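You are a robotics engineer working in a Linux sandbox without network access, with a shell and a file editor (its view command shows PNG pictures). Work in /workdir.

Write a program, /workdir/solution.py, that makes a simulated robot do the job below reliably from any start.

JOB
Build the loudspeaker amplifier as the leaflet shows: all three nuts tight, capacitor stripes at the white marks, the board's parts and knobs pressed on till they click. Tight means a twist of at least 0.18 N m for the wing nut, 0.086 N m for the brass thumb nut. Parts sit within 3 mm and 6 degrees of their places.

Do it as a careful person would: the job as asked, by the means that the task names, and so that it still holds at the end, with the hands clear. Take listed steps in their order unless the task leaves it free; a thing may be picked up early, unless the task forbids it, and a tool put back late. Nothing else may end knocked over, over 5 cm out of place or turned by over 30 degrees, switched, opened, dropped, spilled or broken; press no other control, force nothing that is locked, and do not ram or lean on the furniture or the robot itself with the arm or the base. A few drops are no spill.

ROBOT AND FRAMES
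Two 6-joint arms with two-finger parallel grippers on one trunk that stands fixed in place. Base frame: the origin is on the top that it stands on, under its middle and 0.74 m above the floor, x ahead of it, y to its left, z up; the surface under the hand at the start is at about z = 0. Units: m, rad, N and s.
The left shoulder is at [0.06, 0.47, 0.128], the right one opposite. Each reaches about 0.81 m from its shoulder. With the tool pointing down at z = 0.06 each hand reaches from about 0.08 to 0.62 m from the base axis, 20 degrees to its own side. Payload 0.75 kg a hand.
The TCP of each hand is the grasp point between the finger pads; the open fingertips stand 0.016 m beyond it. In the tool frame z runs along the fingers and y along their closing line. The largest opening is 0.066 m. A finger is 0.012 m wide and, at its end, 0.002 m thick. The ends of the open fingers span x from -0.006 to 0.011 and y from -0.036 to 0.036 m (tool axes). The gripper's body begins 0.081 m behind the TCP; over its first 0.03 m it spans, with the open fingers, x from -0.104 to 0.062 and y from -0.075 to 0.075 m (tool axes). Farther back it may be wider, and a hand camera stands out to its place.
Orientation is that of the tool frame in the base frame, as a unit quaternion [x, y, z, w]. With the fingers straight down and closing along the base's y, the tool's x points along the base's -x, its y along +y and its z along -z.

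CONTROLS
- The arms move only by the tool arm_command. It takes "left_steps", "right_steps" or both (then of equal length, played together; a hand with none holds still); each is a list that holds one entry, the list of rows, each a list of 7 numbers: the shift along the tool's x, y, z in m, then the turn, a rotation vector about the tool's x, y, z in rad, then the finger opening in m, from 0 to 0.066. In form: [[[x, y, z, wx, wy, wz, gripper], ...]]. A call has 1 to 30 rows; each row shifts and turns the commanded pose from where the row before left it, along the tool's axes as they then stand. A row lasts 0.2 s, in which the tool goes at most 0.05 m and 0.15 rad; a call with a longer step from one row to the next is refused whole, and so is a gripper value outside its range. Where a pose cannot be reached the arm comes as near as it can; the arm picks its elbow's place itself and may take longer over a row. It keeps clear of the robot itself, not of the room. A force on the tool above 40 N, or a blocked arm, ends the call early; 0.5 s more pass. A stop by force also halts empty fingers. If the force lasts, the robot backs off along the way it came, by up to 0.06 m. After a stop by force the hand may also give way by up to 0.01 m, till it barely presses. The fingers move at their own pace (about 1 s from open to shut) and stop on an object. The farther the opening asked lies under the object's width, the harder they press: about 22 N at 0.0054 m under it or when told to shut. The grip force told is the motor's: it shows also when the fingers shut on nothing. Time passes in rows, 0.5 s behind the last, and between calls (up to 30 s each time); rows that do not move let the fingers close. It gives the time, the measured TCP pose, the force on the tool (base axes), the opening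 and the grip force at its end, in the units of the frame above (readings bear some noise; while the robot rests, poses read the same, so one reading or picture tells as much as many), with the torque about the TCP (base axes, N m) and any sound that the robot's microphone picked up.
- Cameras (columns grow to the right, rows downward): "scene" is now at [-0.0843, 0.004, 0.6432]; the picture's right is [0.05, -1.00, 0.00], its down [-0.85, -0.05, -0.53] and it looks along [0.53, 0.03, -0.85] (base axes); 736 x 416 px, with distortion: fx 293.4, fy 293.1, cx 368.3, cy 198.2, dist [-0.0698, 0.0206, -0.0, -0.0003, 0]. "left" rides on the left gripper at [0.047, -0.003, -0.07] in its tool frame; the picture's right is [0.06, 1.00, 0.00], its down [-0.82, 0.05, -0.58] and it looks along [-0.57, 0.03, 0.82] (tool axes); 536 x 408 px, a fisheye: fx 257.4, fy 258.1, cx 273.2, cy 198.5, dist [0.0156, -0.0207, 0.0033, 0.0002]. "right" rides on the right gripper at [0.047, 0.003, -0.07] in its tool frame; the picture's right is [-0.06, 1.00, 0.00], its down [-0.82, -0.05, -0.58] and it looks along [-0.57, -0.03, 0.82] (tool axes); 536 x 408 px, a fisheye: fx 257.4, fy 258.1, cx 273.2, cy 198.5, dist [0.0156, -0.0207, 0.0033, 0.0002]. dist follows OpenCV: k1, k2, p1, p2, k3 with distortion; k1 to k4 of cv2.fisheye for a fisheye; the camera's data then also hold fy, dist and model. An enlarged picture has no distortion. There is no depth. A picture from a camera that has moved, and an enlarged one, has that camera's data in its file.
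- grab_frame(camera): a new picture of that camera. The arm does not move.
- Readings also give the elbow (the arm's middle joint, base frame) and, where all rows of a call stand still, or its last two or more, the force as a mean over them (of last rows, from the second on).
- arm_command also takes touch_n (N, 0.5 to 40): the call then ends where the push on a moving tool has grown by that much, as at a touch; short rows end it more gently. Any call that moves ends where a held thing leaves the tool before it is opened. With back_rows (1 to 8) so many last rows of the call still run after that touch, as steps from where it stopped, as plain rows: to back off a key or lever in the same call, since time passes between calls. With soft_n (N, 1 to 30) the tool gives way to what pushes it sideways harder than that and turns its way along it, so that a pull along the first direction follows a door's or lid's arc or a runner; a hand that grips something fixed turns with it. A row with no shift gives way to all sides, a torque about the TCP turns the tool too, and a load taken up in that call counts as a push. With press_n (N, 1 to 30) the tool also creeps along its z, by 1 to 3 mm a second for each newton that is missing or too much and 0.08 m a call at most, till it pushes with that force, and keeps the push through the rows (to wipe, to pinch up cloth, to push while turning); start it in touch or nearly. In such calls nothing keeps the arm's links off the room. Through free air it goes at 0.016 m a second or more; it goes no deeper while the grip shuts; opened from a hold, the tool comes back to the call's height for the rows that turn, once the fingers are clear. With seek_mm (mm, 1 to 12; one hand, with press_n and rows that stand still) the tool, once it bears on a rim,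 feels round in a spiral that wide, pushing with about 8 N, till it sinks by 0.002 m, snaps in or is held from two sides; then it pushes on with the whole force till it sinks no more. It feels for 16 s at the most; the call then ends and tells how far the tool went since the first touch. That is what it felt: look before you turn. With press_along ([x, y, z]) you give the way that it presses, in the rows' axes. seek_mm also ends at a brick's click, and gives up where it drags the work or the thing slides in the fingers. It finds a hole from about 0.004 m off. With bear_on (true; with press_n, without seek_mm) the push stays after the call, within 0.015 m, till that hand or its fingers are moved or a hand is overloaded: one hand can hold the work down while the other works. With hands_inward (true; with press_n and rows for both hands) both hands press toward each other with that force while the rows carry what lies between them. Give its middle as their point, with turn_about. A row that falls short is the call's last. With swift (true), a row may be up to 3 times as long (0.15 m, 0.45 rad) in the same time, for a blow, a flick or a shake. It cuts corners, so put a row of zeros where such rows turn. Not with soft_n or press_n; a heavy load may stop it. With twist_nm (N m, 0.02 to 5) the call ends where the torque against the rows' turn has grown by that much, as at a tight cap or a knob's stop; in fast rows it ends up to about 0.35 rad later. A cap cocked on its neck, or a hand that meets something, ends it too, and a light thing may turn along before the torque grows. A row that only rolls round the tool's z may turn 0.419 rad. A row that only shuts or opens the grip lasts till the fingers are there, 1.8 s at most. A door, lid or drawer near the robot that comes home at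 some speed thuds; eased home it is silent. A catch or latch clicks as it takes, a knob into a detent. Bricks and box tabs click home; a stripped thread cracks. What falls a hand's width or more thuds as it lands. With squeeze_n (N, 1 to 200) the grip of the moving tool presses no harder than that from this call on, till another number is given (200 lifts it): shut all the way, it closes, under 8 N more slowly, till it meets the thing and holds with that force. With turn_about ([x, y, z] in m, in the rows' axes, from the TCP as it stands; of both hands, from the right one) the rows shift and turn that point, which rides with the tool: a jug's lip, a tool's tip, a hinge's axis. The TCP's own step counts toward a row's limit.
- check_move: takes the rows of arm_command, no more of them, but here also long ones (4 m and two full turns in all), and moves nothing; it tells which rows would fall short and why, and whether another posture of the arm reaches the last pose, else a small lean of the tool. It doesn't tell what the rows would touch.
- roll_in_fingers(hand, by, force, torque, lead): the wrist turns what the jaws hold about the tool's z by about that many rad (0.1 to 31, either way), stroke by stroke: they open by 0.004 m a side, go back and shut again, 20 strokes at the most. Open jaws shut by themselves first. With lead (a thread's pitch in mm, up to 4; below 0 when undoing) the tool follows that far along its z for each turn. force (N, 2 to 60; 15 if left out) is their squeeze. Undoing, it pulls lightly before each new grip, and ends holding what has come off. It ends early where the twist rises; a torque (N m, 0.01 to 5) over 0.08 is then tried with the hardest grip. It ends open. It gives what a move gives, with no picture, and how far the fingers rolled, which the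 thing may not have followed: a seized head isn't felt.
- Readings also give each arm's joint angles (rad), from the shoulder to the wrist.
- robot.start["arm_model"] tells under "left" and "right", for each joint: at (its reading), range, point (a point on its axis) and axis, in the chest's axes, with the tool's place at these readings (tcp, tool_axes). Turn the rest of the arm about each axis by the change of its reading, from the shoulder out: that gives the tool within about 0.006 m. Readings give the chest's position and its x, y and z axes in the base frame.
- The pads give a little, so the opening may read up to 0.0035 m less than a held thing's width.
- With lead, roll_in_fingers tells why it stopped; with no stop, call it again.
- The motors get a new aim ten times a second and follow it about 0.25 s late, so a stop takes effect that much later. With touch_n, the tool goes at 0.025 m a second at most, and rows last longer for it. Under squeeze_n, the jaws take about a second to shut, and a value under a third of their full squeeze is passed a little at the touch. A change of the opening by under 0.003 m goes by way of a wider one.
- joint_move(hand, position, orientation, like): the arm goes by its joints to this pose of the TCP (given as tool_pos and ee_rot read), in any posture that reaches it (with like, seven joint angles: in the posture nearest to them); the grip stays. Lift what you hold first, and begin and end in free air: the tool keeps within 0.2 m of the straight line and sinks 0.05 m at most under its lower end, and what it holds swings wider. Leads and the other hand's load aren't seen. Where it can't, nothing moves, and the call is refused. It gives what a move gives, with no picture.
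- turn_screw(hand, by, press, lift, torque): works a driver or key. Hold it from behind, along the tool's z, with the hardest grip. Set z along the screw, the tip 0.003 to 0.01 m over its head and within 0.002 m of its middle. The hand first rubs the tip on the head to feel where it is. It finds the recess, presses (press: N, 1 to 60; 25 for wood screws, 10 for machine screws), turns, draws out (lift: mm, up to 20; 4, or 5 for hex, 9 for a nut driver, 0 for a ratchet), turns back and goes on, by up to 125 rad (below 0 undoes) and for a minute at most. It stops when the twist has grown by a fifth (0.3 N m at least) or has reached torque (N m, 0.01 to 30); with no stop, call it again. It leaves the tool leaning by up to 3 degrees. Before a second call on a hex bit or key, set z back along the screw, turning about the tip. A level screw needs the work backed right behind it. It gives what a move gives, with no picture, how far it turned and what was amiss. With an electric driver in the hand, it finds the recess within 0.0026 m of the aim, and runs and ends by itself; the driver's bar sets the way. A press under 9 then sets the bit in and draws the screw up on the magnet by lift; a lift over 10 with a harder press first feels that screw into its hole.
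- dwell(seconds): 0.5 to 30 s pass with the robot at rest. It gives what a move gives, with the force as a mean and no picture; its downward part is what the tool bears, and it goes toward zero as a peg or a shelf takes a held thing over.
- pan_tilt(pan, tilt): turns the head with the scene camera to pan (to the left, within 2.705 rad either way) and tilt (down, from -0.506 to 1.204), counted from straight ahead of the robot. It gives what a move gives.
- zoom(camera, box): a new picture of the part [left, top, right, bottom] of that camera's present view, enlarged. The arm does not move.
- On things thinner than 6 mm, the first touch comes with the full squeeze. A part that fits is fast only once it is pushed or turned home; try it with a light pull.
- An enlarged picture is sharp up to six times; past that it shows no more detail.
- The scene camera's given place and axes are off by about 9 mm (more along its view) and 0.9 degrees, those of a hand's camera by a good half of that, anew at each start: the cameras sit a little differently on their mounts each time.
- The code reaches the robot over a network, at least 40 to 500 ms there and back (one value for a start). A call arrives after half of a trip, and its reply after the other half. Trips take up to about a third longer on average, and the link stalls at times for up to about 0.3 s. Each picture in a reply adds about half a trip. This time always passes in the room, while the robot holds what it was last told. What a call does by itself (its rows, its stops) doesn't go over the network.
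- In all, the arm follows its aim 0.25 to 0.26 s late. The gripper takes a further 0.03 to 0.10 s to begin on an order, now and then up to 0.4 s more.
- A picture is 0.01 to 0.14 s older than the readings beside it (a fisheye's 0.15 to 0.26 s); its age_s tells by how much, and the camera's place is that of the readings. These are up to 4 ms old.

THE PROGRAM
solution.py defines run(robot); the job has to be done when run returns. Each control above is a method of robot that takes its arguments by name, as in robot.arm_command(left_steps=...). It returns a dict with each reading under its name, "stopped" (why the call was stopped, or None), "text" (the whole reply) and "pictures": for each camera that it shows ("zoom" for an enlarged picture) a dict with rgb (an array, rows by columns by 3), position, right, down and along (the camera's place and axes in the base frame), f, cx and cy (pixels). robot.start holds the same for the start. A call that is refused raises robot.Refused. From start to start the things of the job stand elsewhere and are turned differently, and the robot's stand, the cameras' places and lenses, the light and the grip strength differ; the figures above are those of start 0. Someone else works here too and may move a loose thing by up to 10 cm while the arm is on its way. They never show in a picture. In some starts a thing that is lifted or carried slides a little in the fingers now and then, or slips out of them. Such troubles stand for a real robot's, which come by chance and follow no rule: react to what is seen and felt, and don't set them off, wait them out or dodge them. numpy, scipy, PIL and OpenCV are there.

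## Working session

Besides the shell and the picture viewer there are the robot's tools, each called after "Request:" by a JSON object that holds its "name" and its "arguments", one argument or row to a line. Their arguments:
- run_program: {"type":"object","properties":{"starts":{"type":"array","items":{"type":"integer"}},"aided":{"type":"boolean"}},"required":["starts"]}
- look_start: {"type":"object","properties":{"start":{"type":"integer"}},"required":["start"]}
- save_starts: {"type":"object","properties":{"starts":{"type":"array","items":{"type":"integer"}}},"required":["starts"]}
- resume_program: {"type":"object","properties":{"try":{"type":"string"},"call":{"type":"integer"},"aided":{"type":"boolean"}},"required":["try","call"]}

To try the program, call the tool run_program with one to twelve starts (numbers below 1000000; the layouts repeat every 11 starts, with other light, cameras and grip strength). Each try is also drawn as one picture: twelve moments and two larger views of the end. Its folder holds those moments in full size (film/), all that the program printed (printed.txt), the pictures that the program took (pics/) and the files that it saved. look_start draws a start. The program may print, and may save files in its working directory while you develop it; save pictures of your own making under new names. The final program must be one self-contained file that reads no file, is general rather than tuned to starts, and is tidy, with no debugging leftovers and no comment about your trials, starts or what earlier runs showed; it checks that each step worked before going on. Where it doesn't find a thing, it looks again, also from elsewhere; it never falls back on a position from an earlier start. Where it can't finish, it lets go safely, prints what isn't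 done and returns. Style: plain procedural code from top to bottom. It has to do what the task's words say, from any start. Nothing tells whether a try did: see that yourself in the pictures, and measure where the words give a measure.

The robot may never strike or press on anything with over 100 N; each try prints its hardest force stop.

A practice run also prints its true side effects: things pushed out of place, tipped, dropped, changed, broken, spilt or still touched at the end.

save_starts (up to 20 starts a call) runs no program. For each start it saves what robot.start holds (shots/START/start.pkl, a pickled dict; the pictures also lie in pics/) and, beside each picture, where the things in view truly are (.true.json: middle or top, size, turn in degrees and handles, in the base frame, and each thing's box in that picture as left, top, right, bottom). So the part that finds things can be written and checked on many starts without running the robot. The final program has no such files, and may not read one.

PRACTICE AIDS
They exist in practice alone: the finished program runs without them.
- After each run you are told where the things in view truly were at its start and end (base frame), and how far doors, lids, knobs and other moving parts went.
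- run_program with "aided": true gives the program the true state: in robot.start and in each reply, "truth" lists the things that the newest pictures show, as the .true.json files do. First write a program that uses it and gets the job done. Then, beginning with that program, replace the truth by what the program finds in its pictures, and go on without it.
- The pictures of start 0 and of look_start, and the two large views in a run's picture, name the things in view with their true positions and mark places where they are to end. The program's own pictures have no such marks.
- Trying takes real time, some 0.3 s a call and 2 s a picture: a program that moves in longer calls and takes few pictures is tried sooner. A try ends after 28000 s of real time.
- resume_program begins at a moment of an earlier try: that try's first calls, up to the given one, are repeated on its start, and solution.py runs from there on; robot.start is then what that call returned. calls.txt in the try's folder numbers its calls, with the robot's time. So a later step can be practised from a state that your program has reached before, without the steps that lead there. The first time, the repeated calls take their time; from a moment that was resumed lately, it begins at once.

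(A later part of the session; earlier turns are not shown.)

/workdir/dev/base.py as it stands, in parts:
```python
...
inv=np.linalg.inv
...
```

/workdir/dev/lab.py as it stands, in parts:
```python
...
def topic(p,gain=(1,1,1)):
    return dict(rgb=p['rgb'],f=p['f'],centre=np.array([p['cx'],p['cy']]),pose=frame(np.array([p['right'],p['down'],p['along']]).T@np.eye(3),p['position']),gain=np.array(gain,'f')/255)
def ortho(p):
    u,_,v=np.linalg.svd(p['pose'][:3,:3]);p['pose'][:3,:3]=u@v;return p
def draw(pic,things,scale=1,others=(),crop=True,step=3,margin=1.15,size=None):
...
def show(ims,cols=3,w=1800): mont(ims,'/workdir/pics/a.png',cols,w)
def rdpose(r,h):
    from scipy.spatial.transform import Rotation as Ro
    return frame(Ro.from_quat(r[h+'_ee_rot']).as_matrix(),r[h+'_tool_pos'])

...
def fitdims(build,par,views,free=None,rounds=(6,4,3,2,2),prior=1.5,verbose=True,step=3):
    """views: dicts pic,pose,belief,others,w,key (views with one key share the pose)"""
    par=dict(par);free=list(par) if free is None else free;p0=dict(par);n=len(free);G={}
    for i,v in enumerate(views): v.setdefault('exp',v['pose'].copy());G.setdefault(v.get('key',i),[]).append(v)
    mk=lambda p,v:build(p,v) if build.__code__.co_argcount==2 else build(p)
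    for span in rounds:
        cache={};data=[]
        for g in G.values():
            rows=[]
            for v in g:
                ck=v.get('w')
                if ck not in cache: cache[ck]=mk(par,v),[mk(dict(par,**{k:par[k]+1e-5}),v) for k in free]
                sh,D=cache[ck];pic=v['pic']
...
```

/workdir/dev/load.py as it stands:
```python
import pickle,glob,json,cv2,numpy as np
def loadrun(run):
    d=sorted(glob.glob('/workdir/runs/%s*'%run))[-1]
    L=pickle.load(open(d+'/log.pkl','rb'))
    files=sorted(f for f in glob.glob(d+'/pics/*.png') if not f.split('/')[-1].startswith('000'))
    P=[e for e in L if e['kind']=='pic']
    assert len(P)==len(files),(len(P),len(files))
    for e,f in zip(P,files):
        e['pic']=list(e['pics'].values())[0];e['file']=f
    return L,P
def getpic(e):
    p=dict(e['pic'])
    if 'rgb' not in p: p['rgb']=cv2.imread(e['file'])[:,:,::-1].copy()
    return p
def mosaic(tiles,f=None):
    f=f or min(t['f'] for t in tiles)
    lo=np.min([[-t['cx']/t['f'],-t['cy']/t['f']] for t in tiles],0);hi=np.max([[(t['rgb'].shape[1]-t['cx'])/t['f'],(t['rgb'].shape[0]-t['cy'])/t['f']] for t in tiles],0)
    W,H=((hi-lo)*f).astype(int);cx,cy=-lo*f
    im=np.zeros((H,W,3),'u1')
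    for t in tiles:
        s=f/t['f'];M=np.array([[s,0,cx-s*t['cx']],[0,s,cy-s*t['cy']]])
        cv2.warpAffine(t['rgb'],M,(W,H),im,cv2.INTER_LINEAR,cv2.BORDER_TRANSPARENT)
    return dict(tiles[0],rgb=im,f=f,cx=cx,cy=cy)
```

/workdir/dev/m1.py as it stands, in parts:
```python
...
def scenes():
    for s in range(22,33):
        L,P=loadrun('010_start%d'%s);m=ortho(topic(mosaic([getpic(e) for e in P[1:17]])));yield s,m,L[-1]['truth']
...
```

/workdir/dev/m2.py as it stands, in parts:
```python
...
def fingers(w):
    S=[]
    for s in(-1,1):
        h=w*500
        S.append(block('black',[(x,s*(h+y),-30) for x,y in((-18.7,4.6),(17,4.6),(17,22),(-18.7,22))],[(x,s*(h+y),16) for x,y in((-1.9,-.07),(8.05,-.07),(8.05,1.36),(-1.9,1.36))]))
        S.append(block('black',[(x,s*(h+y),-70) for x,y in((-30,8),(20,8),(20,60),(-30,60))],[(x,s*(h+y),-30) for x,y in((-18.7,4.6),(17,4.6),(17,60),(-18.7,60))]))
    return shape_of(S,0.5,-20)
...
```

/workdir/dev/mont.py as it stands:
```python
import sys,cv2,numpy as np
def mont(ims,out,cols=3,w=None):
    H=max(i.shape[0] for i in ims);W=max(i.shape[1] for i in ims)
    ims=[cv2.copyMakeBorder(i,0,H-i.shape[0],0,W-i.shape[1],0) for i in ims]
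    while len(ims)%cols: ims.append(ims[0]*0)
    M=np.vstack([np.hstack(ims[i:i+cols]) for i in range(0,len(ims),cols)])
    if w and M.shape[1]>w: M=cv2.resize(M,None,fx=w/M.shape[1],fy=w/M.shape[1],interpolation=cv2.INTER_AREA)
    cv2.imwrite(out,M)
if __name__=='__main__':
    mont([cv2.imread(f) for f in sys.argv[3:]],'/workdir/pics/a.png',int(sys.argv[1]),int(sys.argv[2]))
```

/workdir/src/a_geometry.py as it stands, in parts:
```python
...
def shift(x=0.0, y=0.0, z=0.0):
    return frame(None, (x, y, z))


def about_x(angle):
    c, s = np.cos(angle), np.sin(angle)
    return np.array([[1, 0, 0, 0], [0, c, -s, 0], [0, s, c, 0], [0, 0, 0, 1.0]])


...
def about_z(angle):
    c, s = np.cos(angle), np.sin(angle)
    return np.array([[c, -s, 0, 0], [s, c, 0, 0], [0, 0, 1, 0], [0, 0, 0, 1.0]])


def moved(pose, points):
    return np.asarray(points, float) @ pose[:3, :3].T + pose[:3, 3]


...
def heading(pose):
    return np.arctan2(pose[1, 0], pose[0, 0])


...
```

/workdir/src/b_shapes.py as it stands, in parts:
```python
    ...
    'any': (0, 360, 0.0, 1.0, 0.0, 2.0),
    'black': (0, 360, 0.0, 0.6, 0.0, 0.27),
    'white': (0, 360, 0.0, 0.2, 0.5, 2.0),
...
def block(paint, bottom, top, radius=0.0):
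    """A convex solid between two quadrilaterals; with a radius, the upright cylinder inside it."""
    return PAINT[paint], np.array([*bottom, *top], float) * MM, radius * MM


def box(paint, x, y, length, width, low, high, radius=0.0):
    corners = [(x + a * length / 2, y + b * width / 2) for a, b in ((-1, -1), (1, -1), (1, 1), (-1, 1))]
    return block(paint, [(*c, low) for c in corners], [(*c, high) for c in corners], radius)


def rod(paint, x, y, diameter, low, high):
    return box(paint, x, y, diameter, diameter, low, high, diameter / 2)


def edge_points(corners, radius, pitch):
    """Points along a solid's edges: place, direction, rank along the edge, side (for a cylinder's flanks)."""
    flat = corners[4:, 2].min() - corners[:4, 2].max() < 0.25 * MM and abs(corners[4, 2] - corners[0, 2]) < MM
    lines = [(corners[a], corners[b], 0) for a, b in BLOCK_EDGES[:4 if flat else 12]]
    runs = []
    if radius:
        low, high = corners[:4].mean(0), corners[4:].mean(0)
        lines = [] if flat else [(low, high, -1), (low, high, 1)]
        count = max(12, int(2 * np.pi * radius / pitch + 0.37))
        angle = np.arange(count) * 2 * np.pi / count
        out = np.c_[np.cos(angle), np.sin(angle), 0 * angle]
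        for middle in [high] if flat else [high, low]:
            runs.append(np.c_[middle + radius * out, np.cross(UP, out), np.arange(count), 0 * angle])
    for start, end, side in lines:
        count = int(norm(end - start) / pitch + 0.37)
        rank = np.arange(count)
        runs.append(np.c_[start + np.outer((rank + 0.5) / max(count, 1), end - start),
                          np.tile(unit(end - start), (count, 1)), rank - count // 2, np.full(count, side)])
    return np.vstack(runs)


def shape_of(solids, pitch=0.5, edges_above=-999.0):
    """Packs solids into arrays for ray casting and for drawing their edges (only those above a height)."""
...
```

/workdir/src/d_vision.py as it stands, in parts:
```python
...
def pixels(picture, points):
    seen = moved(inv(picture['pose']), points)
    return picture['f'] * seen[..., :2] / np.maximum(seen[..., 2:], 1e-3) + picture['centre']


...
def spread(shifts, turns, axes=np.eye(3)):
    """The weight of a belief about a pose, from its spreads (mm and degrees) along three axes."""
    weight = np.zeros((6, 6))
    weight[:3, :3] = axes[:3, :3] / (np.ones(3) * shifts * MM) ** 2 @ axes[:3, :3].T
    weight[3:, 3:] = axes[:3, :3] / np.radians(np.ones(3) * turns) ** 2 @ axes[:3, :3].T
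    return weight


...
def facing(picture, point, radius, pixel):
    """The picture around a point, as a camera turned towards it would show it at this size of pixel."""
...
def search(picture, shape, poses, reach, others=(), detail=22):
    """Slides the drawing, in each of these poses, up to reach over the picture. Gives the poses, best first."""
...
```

View /workdir/pics/a.png

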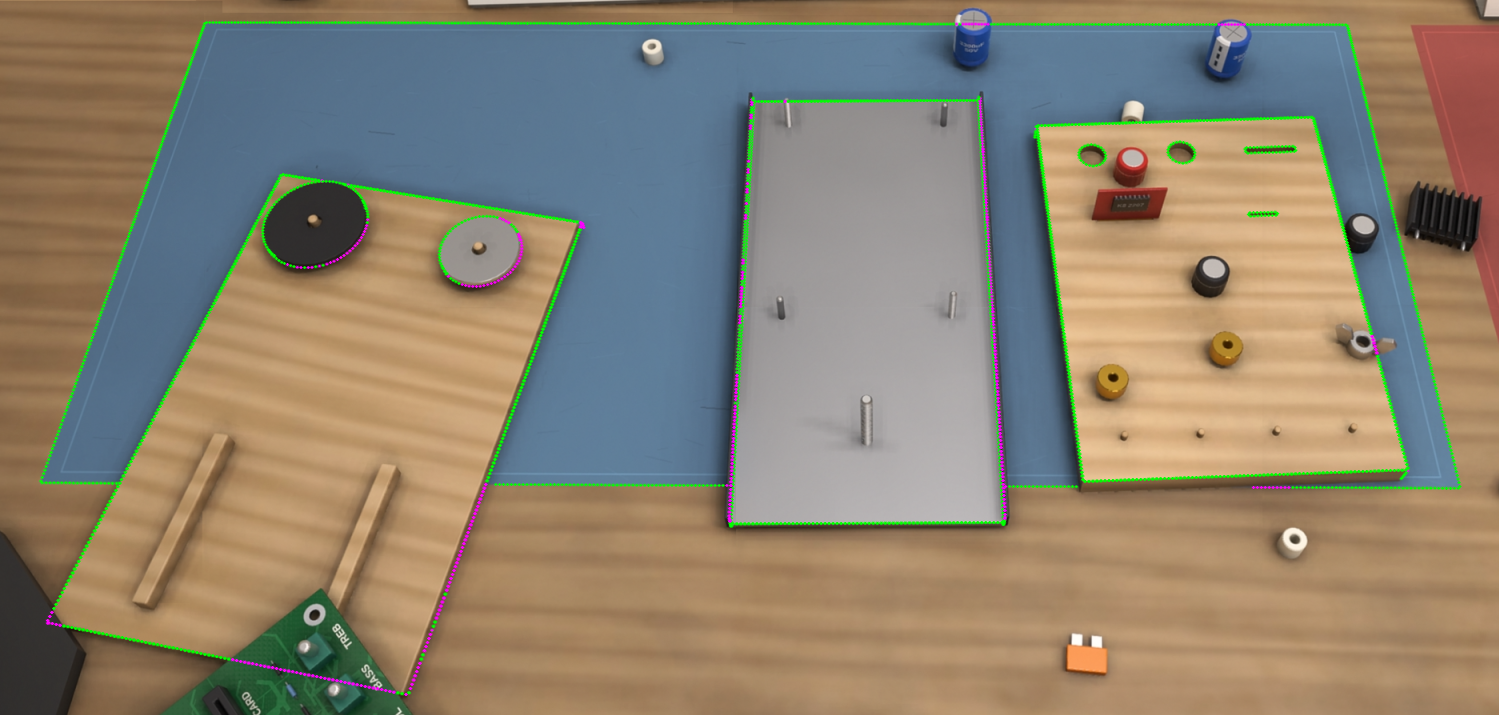

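```bash
cd /workdir && python3 - <<'E'
s=open('src/b_shapes.py').read()
s=s.replace("flat = corners[4:, 2].min() - corners[:4, 2].max() < 0.25 * MM and abs(corners[4, 2] - corners[0, 2]) < MM","flat = norm(corners[4] - corners[0]) < 0.25 * MM")
s=s.replace("    'black':","    'side': (0, 360, 0.0, 1.0, 0.0, 2.0),\n    'black':")
open('src/b_shapes.py','w').write(s)
E
cat > dev/m7.py <<'E'
import sys;B=sys.argv[1:];sys.argv=sys.argv[:1];exec(open('dev/m3.py').read())
def polar(r,a,z): return (r*np.cos(np.radians(a)),r*np.sin(np.radians(a)),z)
def cap(p):
    S=[rod('blue',0,0,p['D'],p['c'],p['H']-p['c']),rod('blue',0,0,p['D']-2*p['c'],0,p['H']),rod('grey',0,0,p['d'],p['H'],p['H']+0.05)]
    for a,b in((180-p['sa'],180),(180,180+p['sa'])):
        R=p['D']/2+0.28;r=p['d']/2+0.1
        S.append(block('white',[polar(r,a,3.5),polar(R,a,3.5),polar(R,b,3.5),polar(r,b,3.5)],[polar(r,a,p['H']+.5),polar(R,a,p['H']-.7),polar(R,b,p['H']-.7),polar(r,b,p['H']+.5)]))
    S+=[rod('metal',x,y,p['pd'],-p['pl'],0) for x,y in((5,0),(-5,3.3),(-5,-3.3))]
    return shape_of(S,0.4)
def spacer(p): return shape_of([rod('white',0,0,p['D'],0,p['H']),rod('side',0,0,p['d'],p['H'],p['H']+.05),rod('side',0,0,p['d'],0,-.05)],0.3)
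def nut(p): return shape_of([rod('brass',0,0,p['D'],p['h'],p['H']),rod('brass',0,0,p['C'],0,p['h']),rod('shade',0,0,p['d'],p['H'],p['H']+.05)],0.3)
def knob(p,c='red'): return shape_of([rod(c,0,0,p['D'],0,p['H']-p['c']),rod(c,0,0,p['D']-2*p['c'],p['H']-p['c'],p['H']),rod('grey',0,0,p['d'],p['H'],p['H']+.05)],0.3)
def wing(p):
    S=[rod('metal',0,0,p['D'],0,p['H']),rod('shade',0,0,p['d'],p['H'],p['H']+.05)]
    for s in(-1,1):
        q=[(p['x%d'%i],p['z%d'%i]) for i in range(4)]
        S.append(block('metal',[(s*x,-p['t']/2,z) for x,z in q],[(s*x,p['t']/2,z) for x,z in q]))
    return shape_of(S,0.3)
def sink(p): return shape_of([box('black',0,0,p['L'],p['c'],0,p['H'])]+[box('black',i*(p['L']-p['f'])/6,0,p['f'],p['W'],0,p['H']) for i in range(-3,4)]+[rod('metal',s*p['px'],0,p['pd'],-p['pl'],0) for s in(-1,1)],0.5)
def fuse(p): return shape_of([box('orange',0,0,p['L'],p['W'],0,p['H'])]+[box('metal',s*p['bx'],0,p['bw'],0.8,-p['bl'],0) for s in(-1,1)],0.3)
def card(p): return shape_of([box('red',0,0,p['L'],p['W'],0,p['H']),box('shade',0,0,p['cl'],p['cw'],p['c0'],p['c1'])],0.5)
def trafo(p): return shape_of([rod('copper',0,0,p['D'],p['a'],30-p['a']),rod('copper',0,0,p['D2'],p['b'],30-p['b']),rod('copper',0,0,p['D3'],0,30),rod('yellow',0,0,p['D']+.3,p['y0'],p['y1']),rod('black',0,0,p['d'],30,30.05),rod('shade',0,0,p['h'],30,30.1)],0.7)
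def disc(p,c='grey'): return shape_of([rod(c,0,0,p['D'],0,p['H']),rod('side',0,0,p['d'],p['H'],p['H']+.05)],0.7)
K=dict(cap=(cap,dict(D=22,H=30,c=1,d=16.6,sa=25,pd=1.6,pl=5.5)),spacer=(spacer,dict(D=12,H=12,d=5)),nut=(nut,dict(D=16,H=13,h=4,C=10,d=5.5)),knob=(knob,dict(D=16,H=16,c=1,d=11)),
 wing=(wing,dict(D=13,H=8,d=7,t=2.6,x0=5,z0=1,x1=16,z1=9,x2=14,z2=17,x3=6,z3=11)),sink=(sink,dict(L=36,W=14,H=30,c=3,f=1.6,px=12.7,pd=2.4,pl=5.5)),fuse=(fuse,dict(L=19,W=5,H=12,bx=4.6,bw=5.2,bl=6.5)),
 card=(card,dict(L=38,W=1.6,H=28,cl=20,cw=6,c0=9,c1=21)),trafo=(trafo,dict(D=57.5,D2=53,D3=44,a=8,b=3,y0=9,y1=21,d=27,h=8)),disc=(disc,dict(D=44,H=3,d=8)),pad=(lambda p:disc(p,'black'),dict(D=56,H=3,d=8)))
L,P=loadrun('009');E={e['tag']:e for e in P}
MT={}
for h,t in(('right','fz0.066'),('left','relay')):
    e=E[t];p=ortho(topic(getpic(e)));p['pose']=inv(rdpose(e['read'],h))@p['pose']
    r=fit(p,fingers(0.0659),np.eye(4),spread(4,0.3),spans=(40,30,20,10,5,3,2));MT[h]=inv(r['pose'])@p['pose']
def view(t):
    e=E[t];h=e['cam'];p=ortho(topic(getpic(e)));T=rdpose(e['read'],h);p['pose']=T@MT[h];return p,[(fingers(0.066),T)]
def up(x,y,z,n=1,per=360): return [shift(x,y,z)@about_z(a) for a in np.arange(n)*np.radians(per)/n]
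def ly(x,y,z,hh,n=24,rolls=(0,)): return [shift(x,y,z)@about_z(a)@about_x(np.pi/2)@shift(0,0,-hh)@about_z(r) for a in np.arange(n)*2*np.pi/n for r in rolls]
J=dict(cap=[(t,ly(.465,-.152,.011,.012,24,np.arange(6)*1.05)) for t in('capl0','capl1','spacer1')]+[(t,up(.493,-.21,.006,24)) for t in('capu0','capu1')],
 spacer=[(t,up(.398,-.182,.014)) for t in('spacer0','spacer1','card0','card1')]+[('capu0',ly(.53,-.193,.006,.006))],nut=[(t,up(.275,-.195,.014)) for t in('nut0','nut1')],knob=[(t,up(.32,-.143,.014)) for t in('knob0','knob1','nut1')],
 wing=[(t,up(.305,-.262,.014,18,180)) for t in('wing0','wing1','sink1')],sink=[(t,ly(.163,-.329,.007,.012)) for t in('sink0','sink1')],fuse=[(t,ly(.361,-.316,.0025,.003)) for t in('fuse0','fuse1')],
 card=[(t,up(.365,-.156,.014,18,180)) for t in('card0','card1','knob1','nut1')],trafo=[('trafo',up(.454,.132,0))],disc=[('disc',up(.412,.34,.02))],pad=[('pad',up(.374,.428,.02))])
if B:
  ims=[]
  for k in (K if B==['all'] else B):
    f,par=K[k];sh=f(par);V=[]
    for t,Ts in J[k]:
        p,oth=view(t);c=search(p,sh,Ts,0.03,oth)
        r=max((fit(p,sh,T,spread(10,4),oth,spans=(16,10,6,4,3)) for T in c[:3]),key=lambda r:r['score']);V.append(dict(pic=p,pose=r['pose'],belief=spread(10,4),others=oth))
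    print(k,end=' ');par=fitdims(f,par,V,[q for q in par if q not in('D','L')],rounds=(6,5,4,3,2,2),prior=1)
    ims+=[draw(v['pic'],[(f(par),v['pose'])],size=300,others=v['others'],step=4) for v in V]
  show(ims,6)
E
python3 dev/m7.py all
```

```text
cap H=29.85(0.08) c=1.05(0.04) d=16.23(0.04) sa=25.36(0.31) pd=1.43(0.03) pl=5.66(0.07) | score 0.57
spacer H=11.10(0.06) d=4.88(0.05) | score 0.83
nut H=12.37(0.19) h=4.02(0.19) C=9.54(0.39) d=5.58(0.04) | score 0.76
knob Traceback (most recent call last):
  File "/workdir/dev/m7.py", line 47, in <module>
    print(k,end=' ');par=fitdims(f,par,V,[q for q in par if q not in('D','L')],rounds=(6,5,4,3,2,2),prior=1)
                         ~~~~~~~^^^^^^^^^^^^^^^^^^^^^^^^^^^^^^^^^^^^^^^^^^^^^^^^^^^^^^^^^^^^^^^^^^^^^^^^^^^^
  File "<string>", line 44, in fitdims
  File "<string>", line 37, in <lambda>
  File "/workdir/dev/m7.py", line 12, in knob
    def knob(p,c='red'): return shape_of([rod(c,0,0,p['D'],0,p['H']-p['c']),rod(c,0,0,p['D']-2*p['c'],p['H']-p['c'],p['H']),rod('grey',0,0,p['d'],p['H'],p['H']+.05)],0.3)
                                          ~~~^^^^^^^^^^^^^^^^^^^^^^^^^^^^^^
  File "/workdir/src/b_shapes.py", line 41, in rod
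    return box(paint, x, y, diameter, diameter, low, high, diameter / 2)
  File "/workdir/src/b_shapes.py", line 37, in box
    return block(paint, [(*c, low) for c in corners], [(*c, high) for c in corners], radius)
  File "/workdir/src/b_shapes.py", line 32, in block
    return PAINT[paint], np.array([*bottom, *top], float) * MM, radius * MM
           ~~~~~^^^^^^^
TypeError: unhashable type: 'dict'
```

```bash
cd /workdir && sed -i 's/build.__code__.co_argcount==2/build.__code__.co_varnames[1:2]==("v",)/' dev/lab.py && python3 dev/m7.py all
```

```text
cap H=29.85(0.08) c=1.05(0.04) d=16.23(0.04) sa=25.36(0.31) pd=1.43(0.03) pl=5.66(0.07) | score 0.57
spacer H=11.10(0.06) d=4.88(0.05) | score 0.83
nut H=12.37(0.19) h=4.02(0.19) C=9.54(0.39) d=5.58(0.04) | score 0.76
knob H=14.35(0.07) c=1.10(0.05) d=10.70(0.03) | score 0.78
wing H=7.33(0.22) d=6.61(0.12) t=3.48(0.19) x0=4.32(0.80) z0=1.84(0.72) x1=15.20(0.19) z1=9.04(0.37) x2=13.82(0.17) z2=16.96(0.44) x3=6.58(0.24) z3=10.83(0.36) | score 0.34
sink W=14.67(0.29) H=30.95(0.20) c=3.43(0.59) f=0.47(0.15) px=13.41(0.10) pd=2.60(0.13) pl=4.96(0.14) | score 0.52
fuse W=4.56(0.15) H=12.09(0.05) bx=4.80(0.04) bw=5.02(0.06) bl=5.95(0.06) | score 0.74
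card W=1.32(0.08) H=27.70(0.28) cl=20.27(0.15) cw=5.22(0.12) c0=9.50(0.13) c1=21.16(0.29) | score 0.72
trafo D2=55.76(0.16) D3=44.00(1.00) a=9.07(0.46) b=2.79(0.22) y0=10.14(0.24) y1=21.69(0.64) d=26.17(0.12) h=7.16(0.10) | score 0.52
disc H=3.28(0.25) d=8.15(0.13) | score 0.49
pad H=2.06(0.22) d=7.77(0.21) | score 0.76
```

View /workdir/pics/a.png

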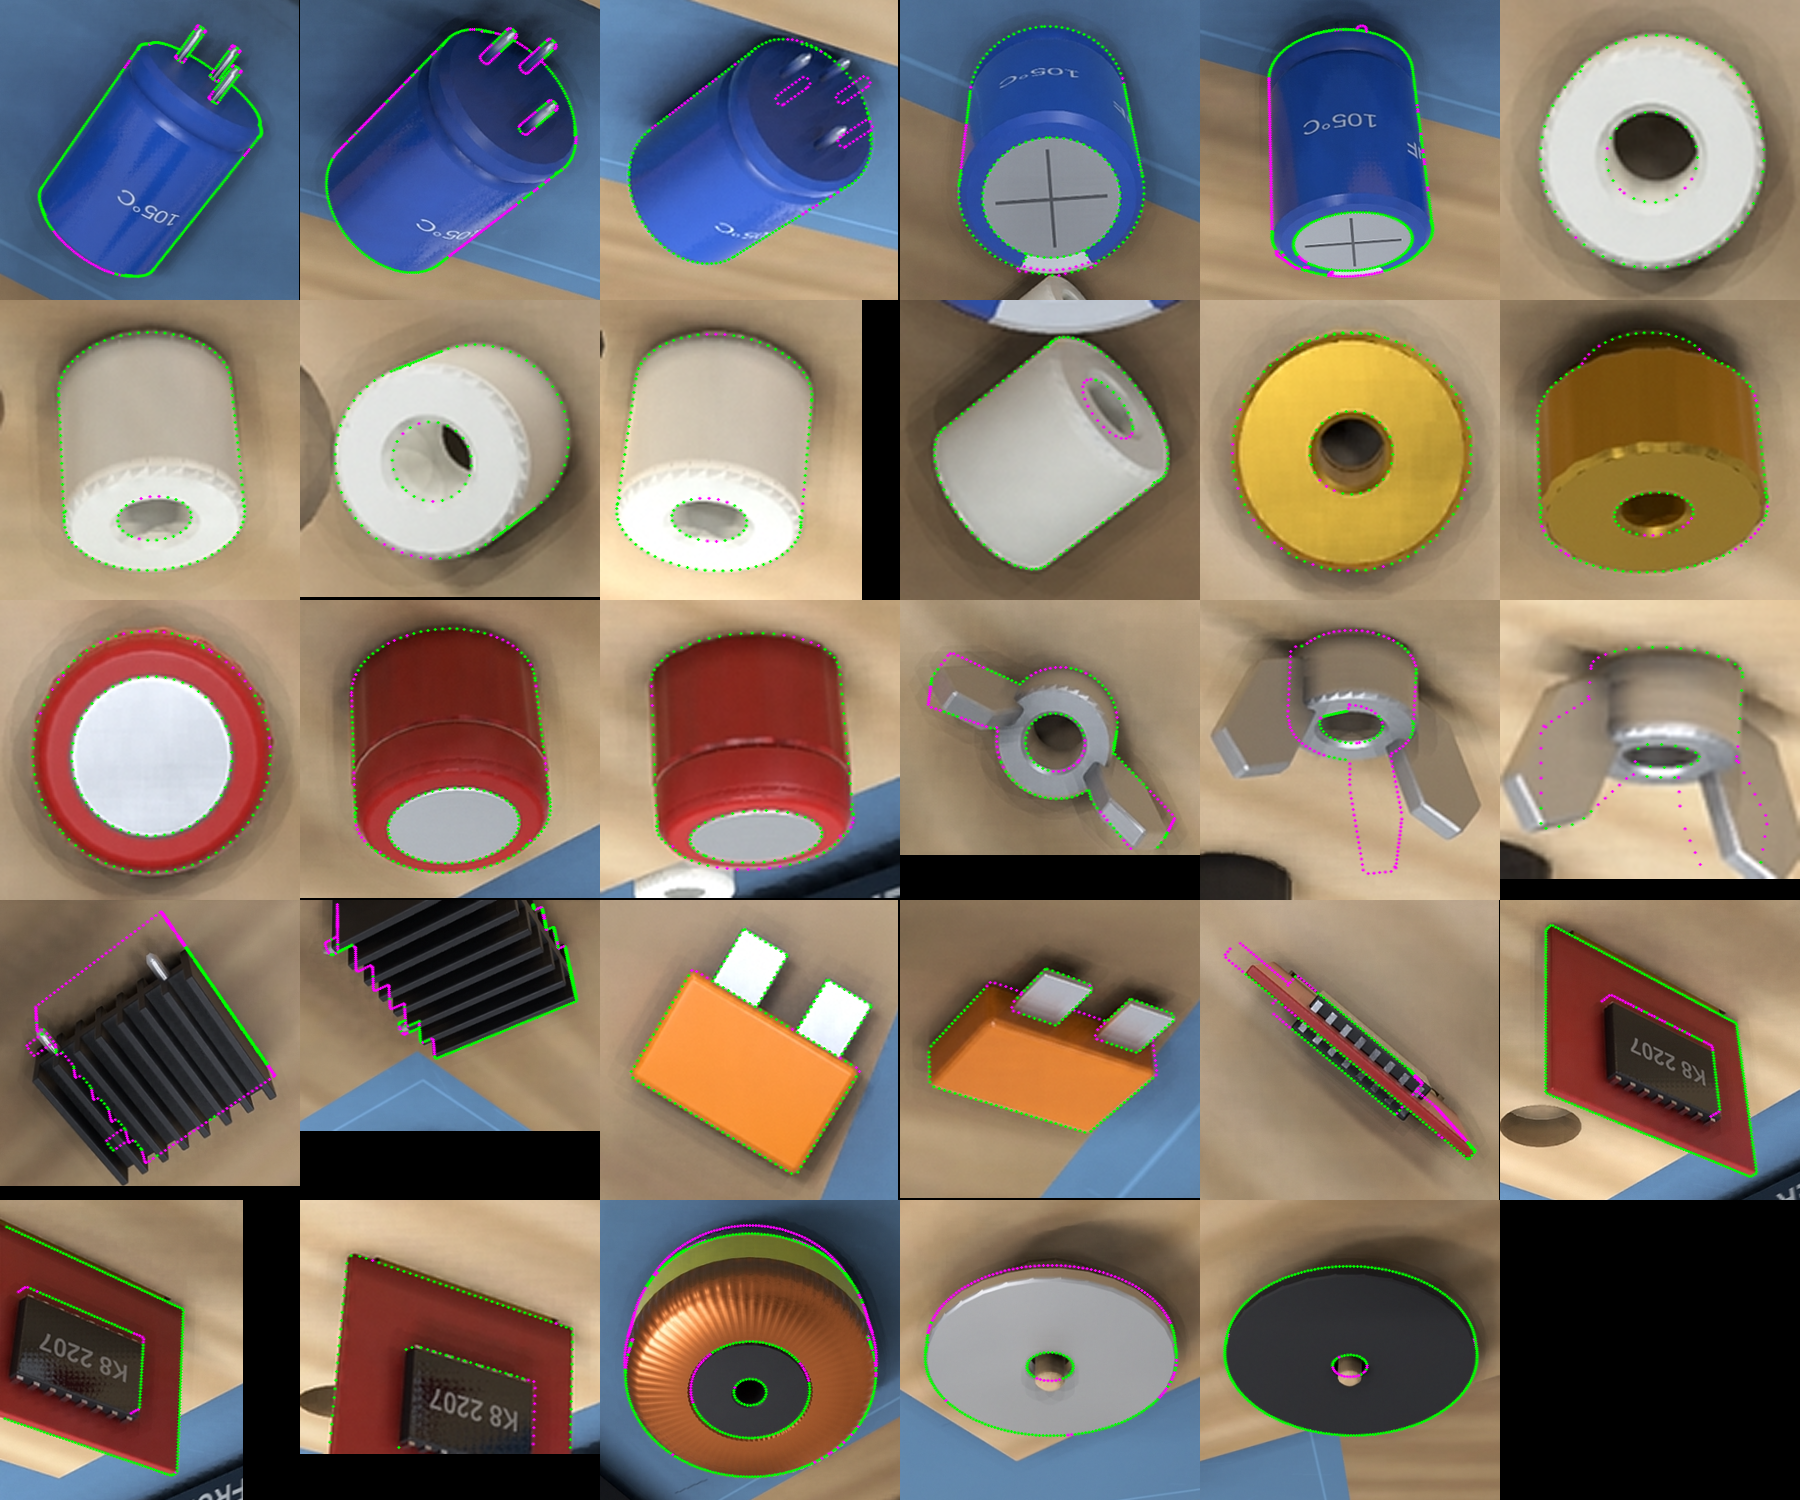

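```bash
cd /workdir && cat > dev/m8.py <<'E'
exec(open('dev/m7.py').read())
sh=wing(K['wing'][1]);p,oth=view('wing0');c=search(p,sh,J['wing'][0][1],0.03,oth);T=fit(p,sh,c[0],spread(10,2),oth,spans=(16,10,6,4,3))['pose'];print(T[:3,3],np.degrees(heading(T)))
hub=shape_of([rod('side',0,0,13,0,7.9),rod('grey',0,0,12.4,7.9,8),rod('shade',0,0,6.6,8,8.05)],0.3)
ims=[]
for t in('wing1','sink1'):
    p,oth=view(t);T1=search(p,hub,[T],0.02,oth)[0];T1=fit(p,hub,T1,spread(10,1),oth,spans=(10,6,4,3))['pose']
    for s in(-1,1):
        if s*moved(inv(T1),p['pose'][:3,3])[1]<0: continue
        X,Z=np.meshgrid(np.arange(-20,20,1/15),np.arange(22,-4,-1/15))
        im=cv2.remap(p['rgb'],pixels(p,moved(T1,np.stack([X,0*X+s*1.3,Z],-1)*MM)).astype('f'),None,2)[:,:,::-1].copy()
        for x in range(-20,20,5):
            for z in range(0,21,5): cv2.circle(im,((x+20)*15,(22-z)*15),2,(0,0,255),-1)
        ims.append(im)
ims.append(cv2.resize(getpic(E['sink0'])['rgb'][30:310,190:480,::-1],None,fx=2,fy=2,interpolation=2)[:560])
SC=pickle.load(open('dev/scenecal2.pkl','rb'))
for s,m,tr in scenes():
    if s not in(24,27,32): continue
    m['pose']=SC[s];o=[]
    for n in('wing','sink'):
        t=[t for t in tr if n in t['name']][0];o.append(cv2.resize(facing(m,np.array(t['centre']),0.026,0.0003)['rgb'][:,:,::-1],(300,300),interpolation=2))
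    ims.append(np.hstack(o))
show(ims,3)
E
python3 dev/m8.py
```

```text
[ 0.306 -0.233  0.02 ] 94.82741185080597
```

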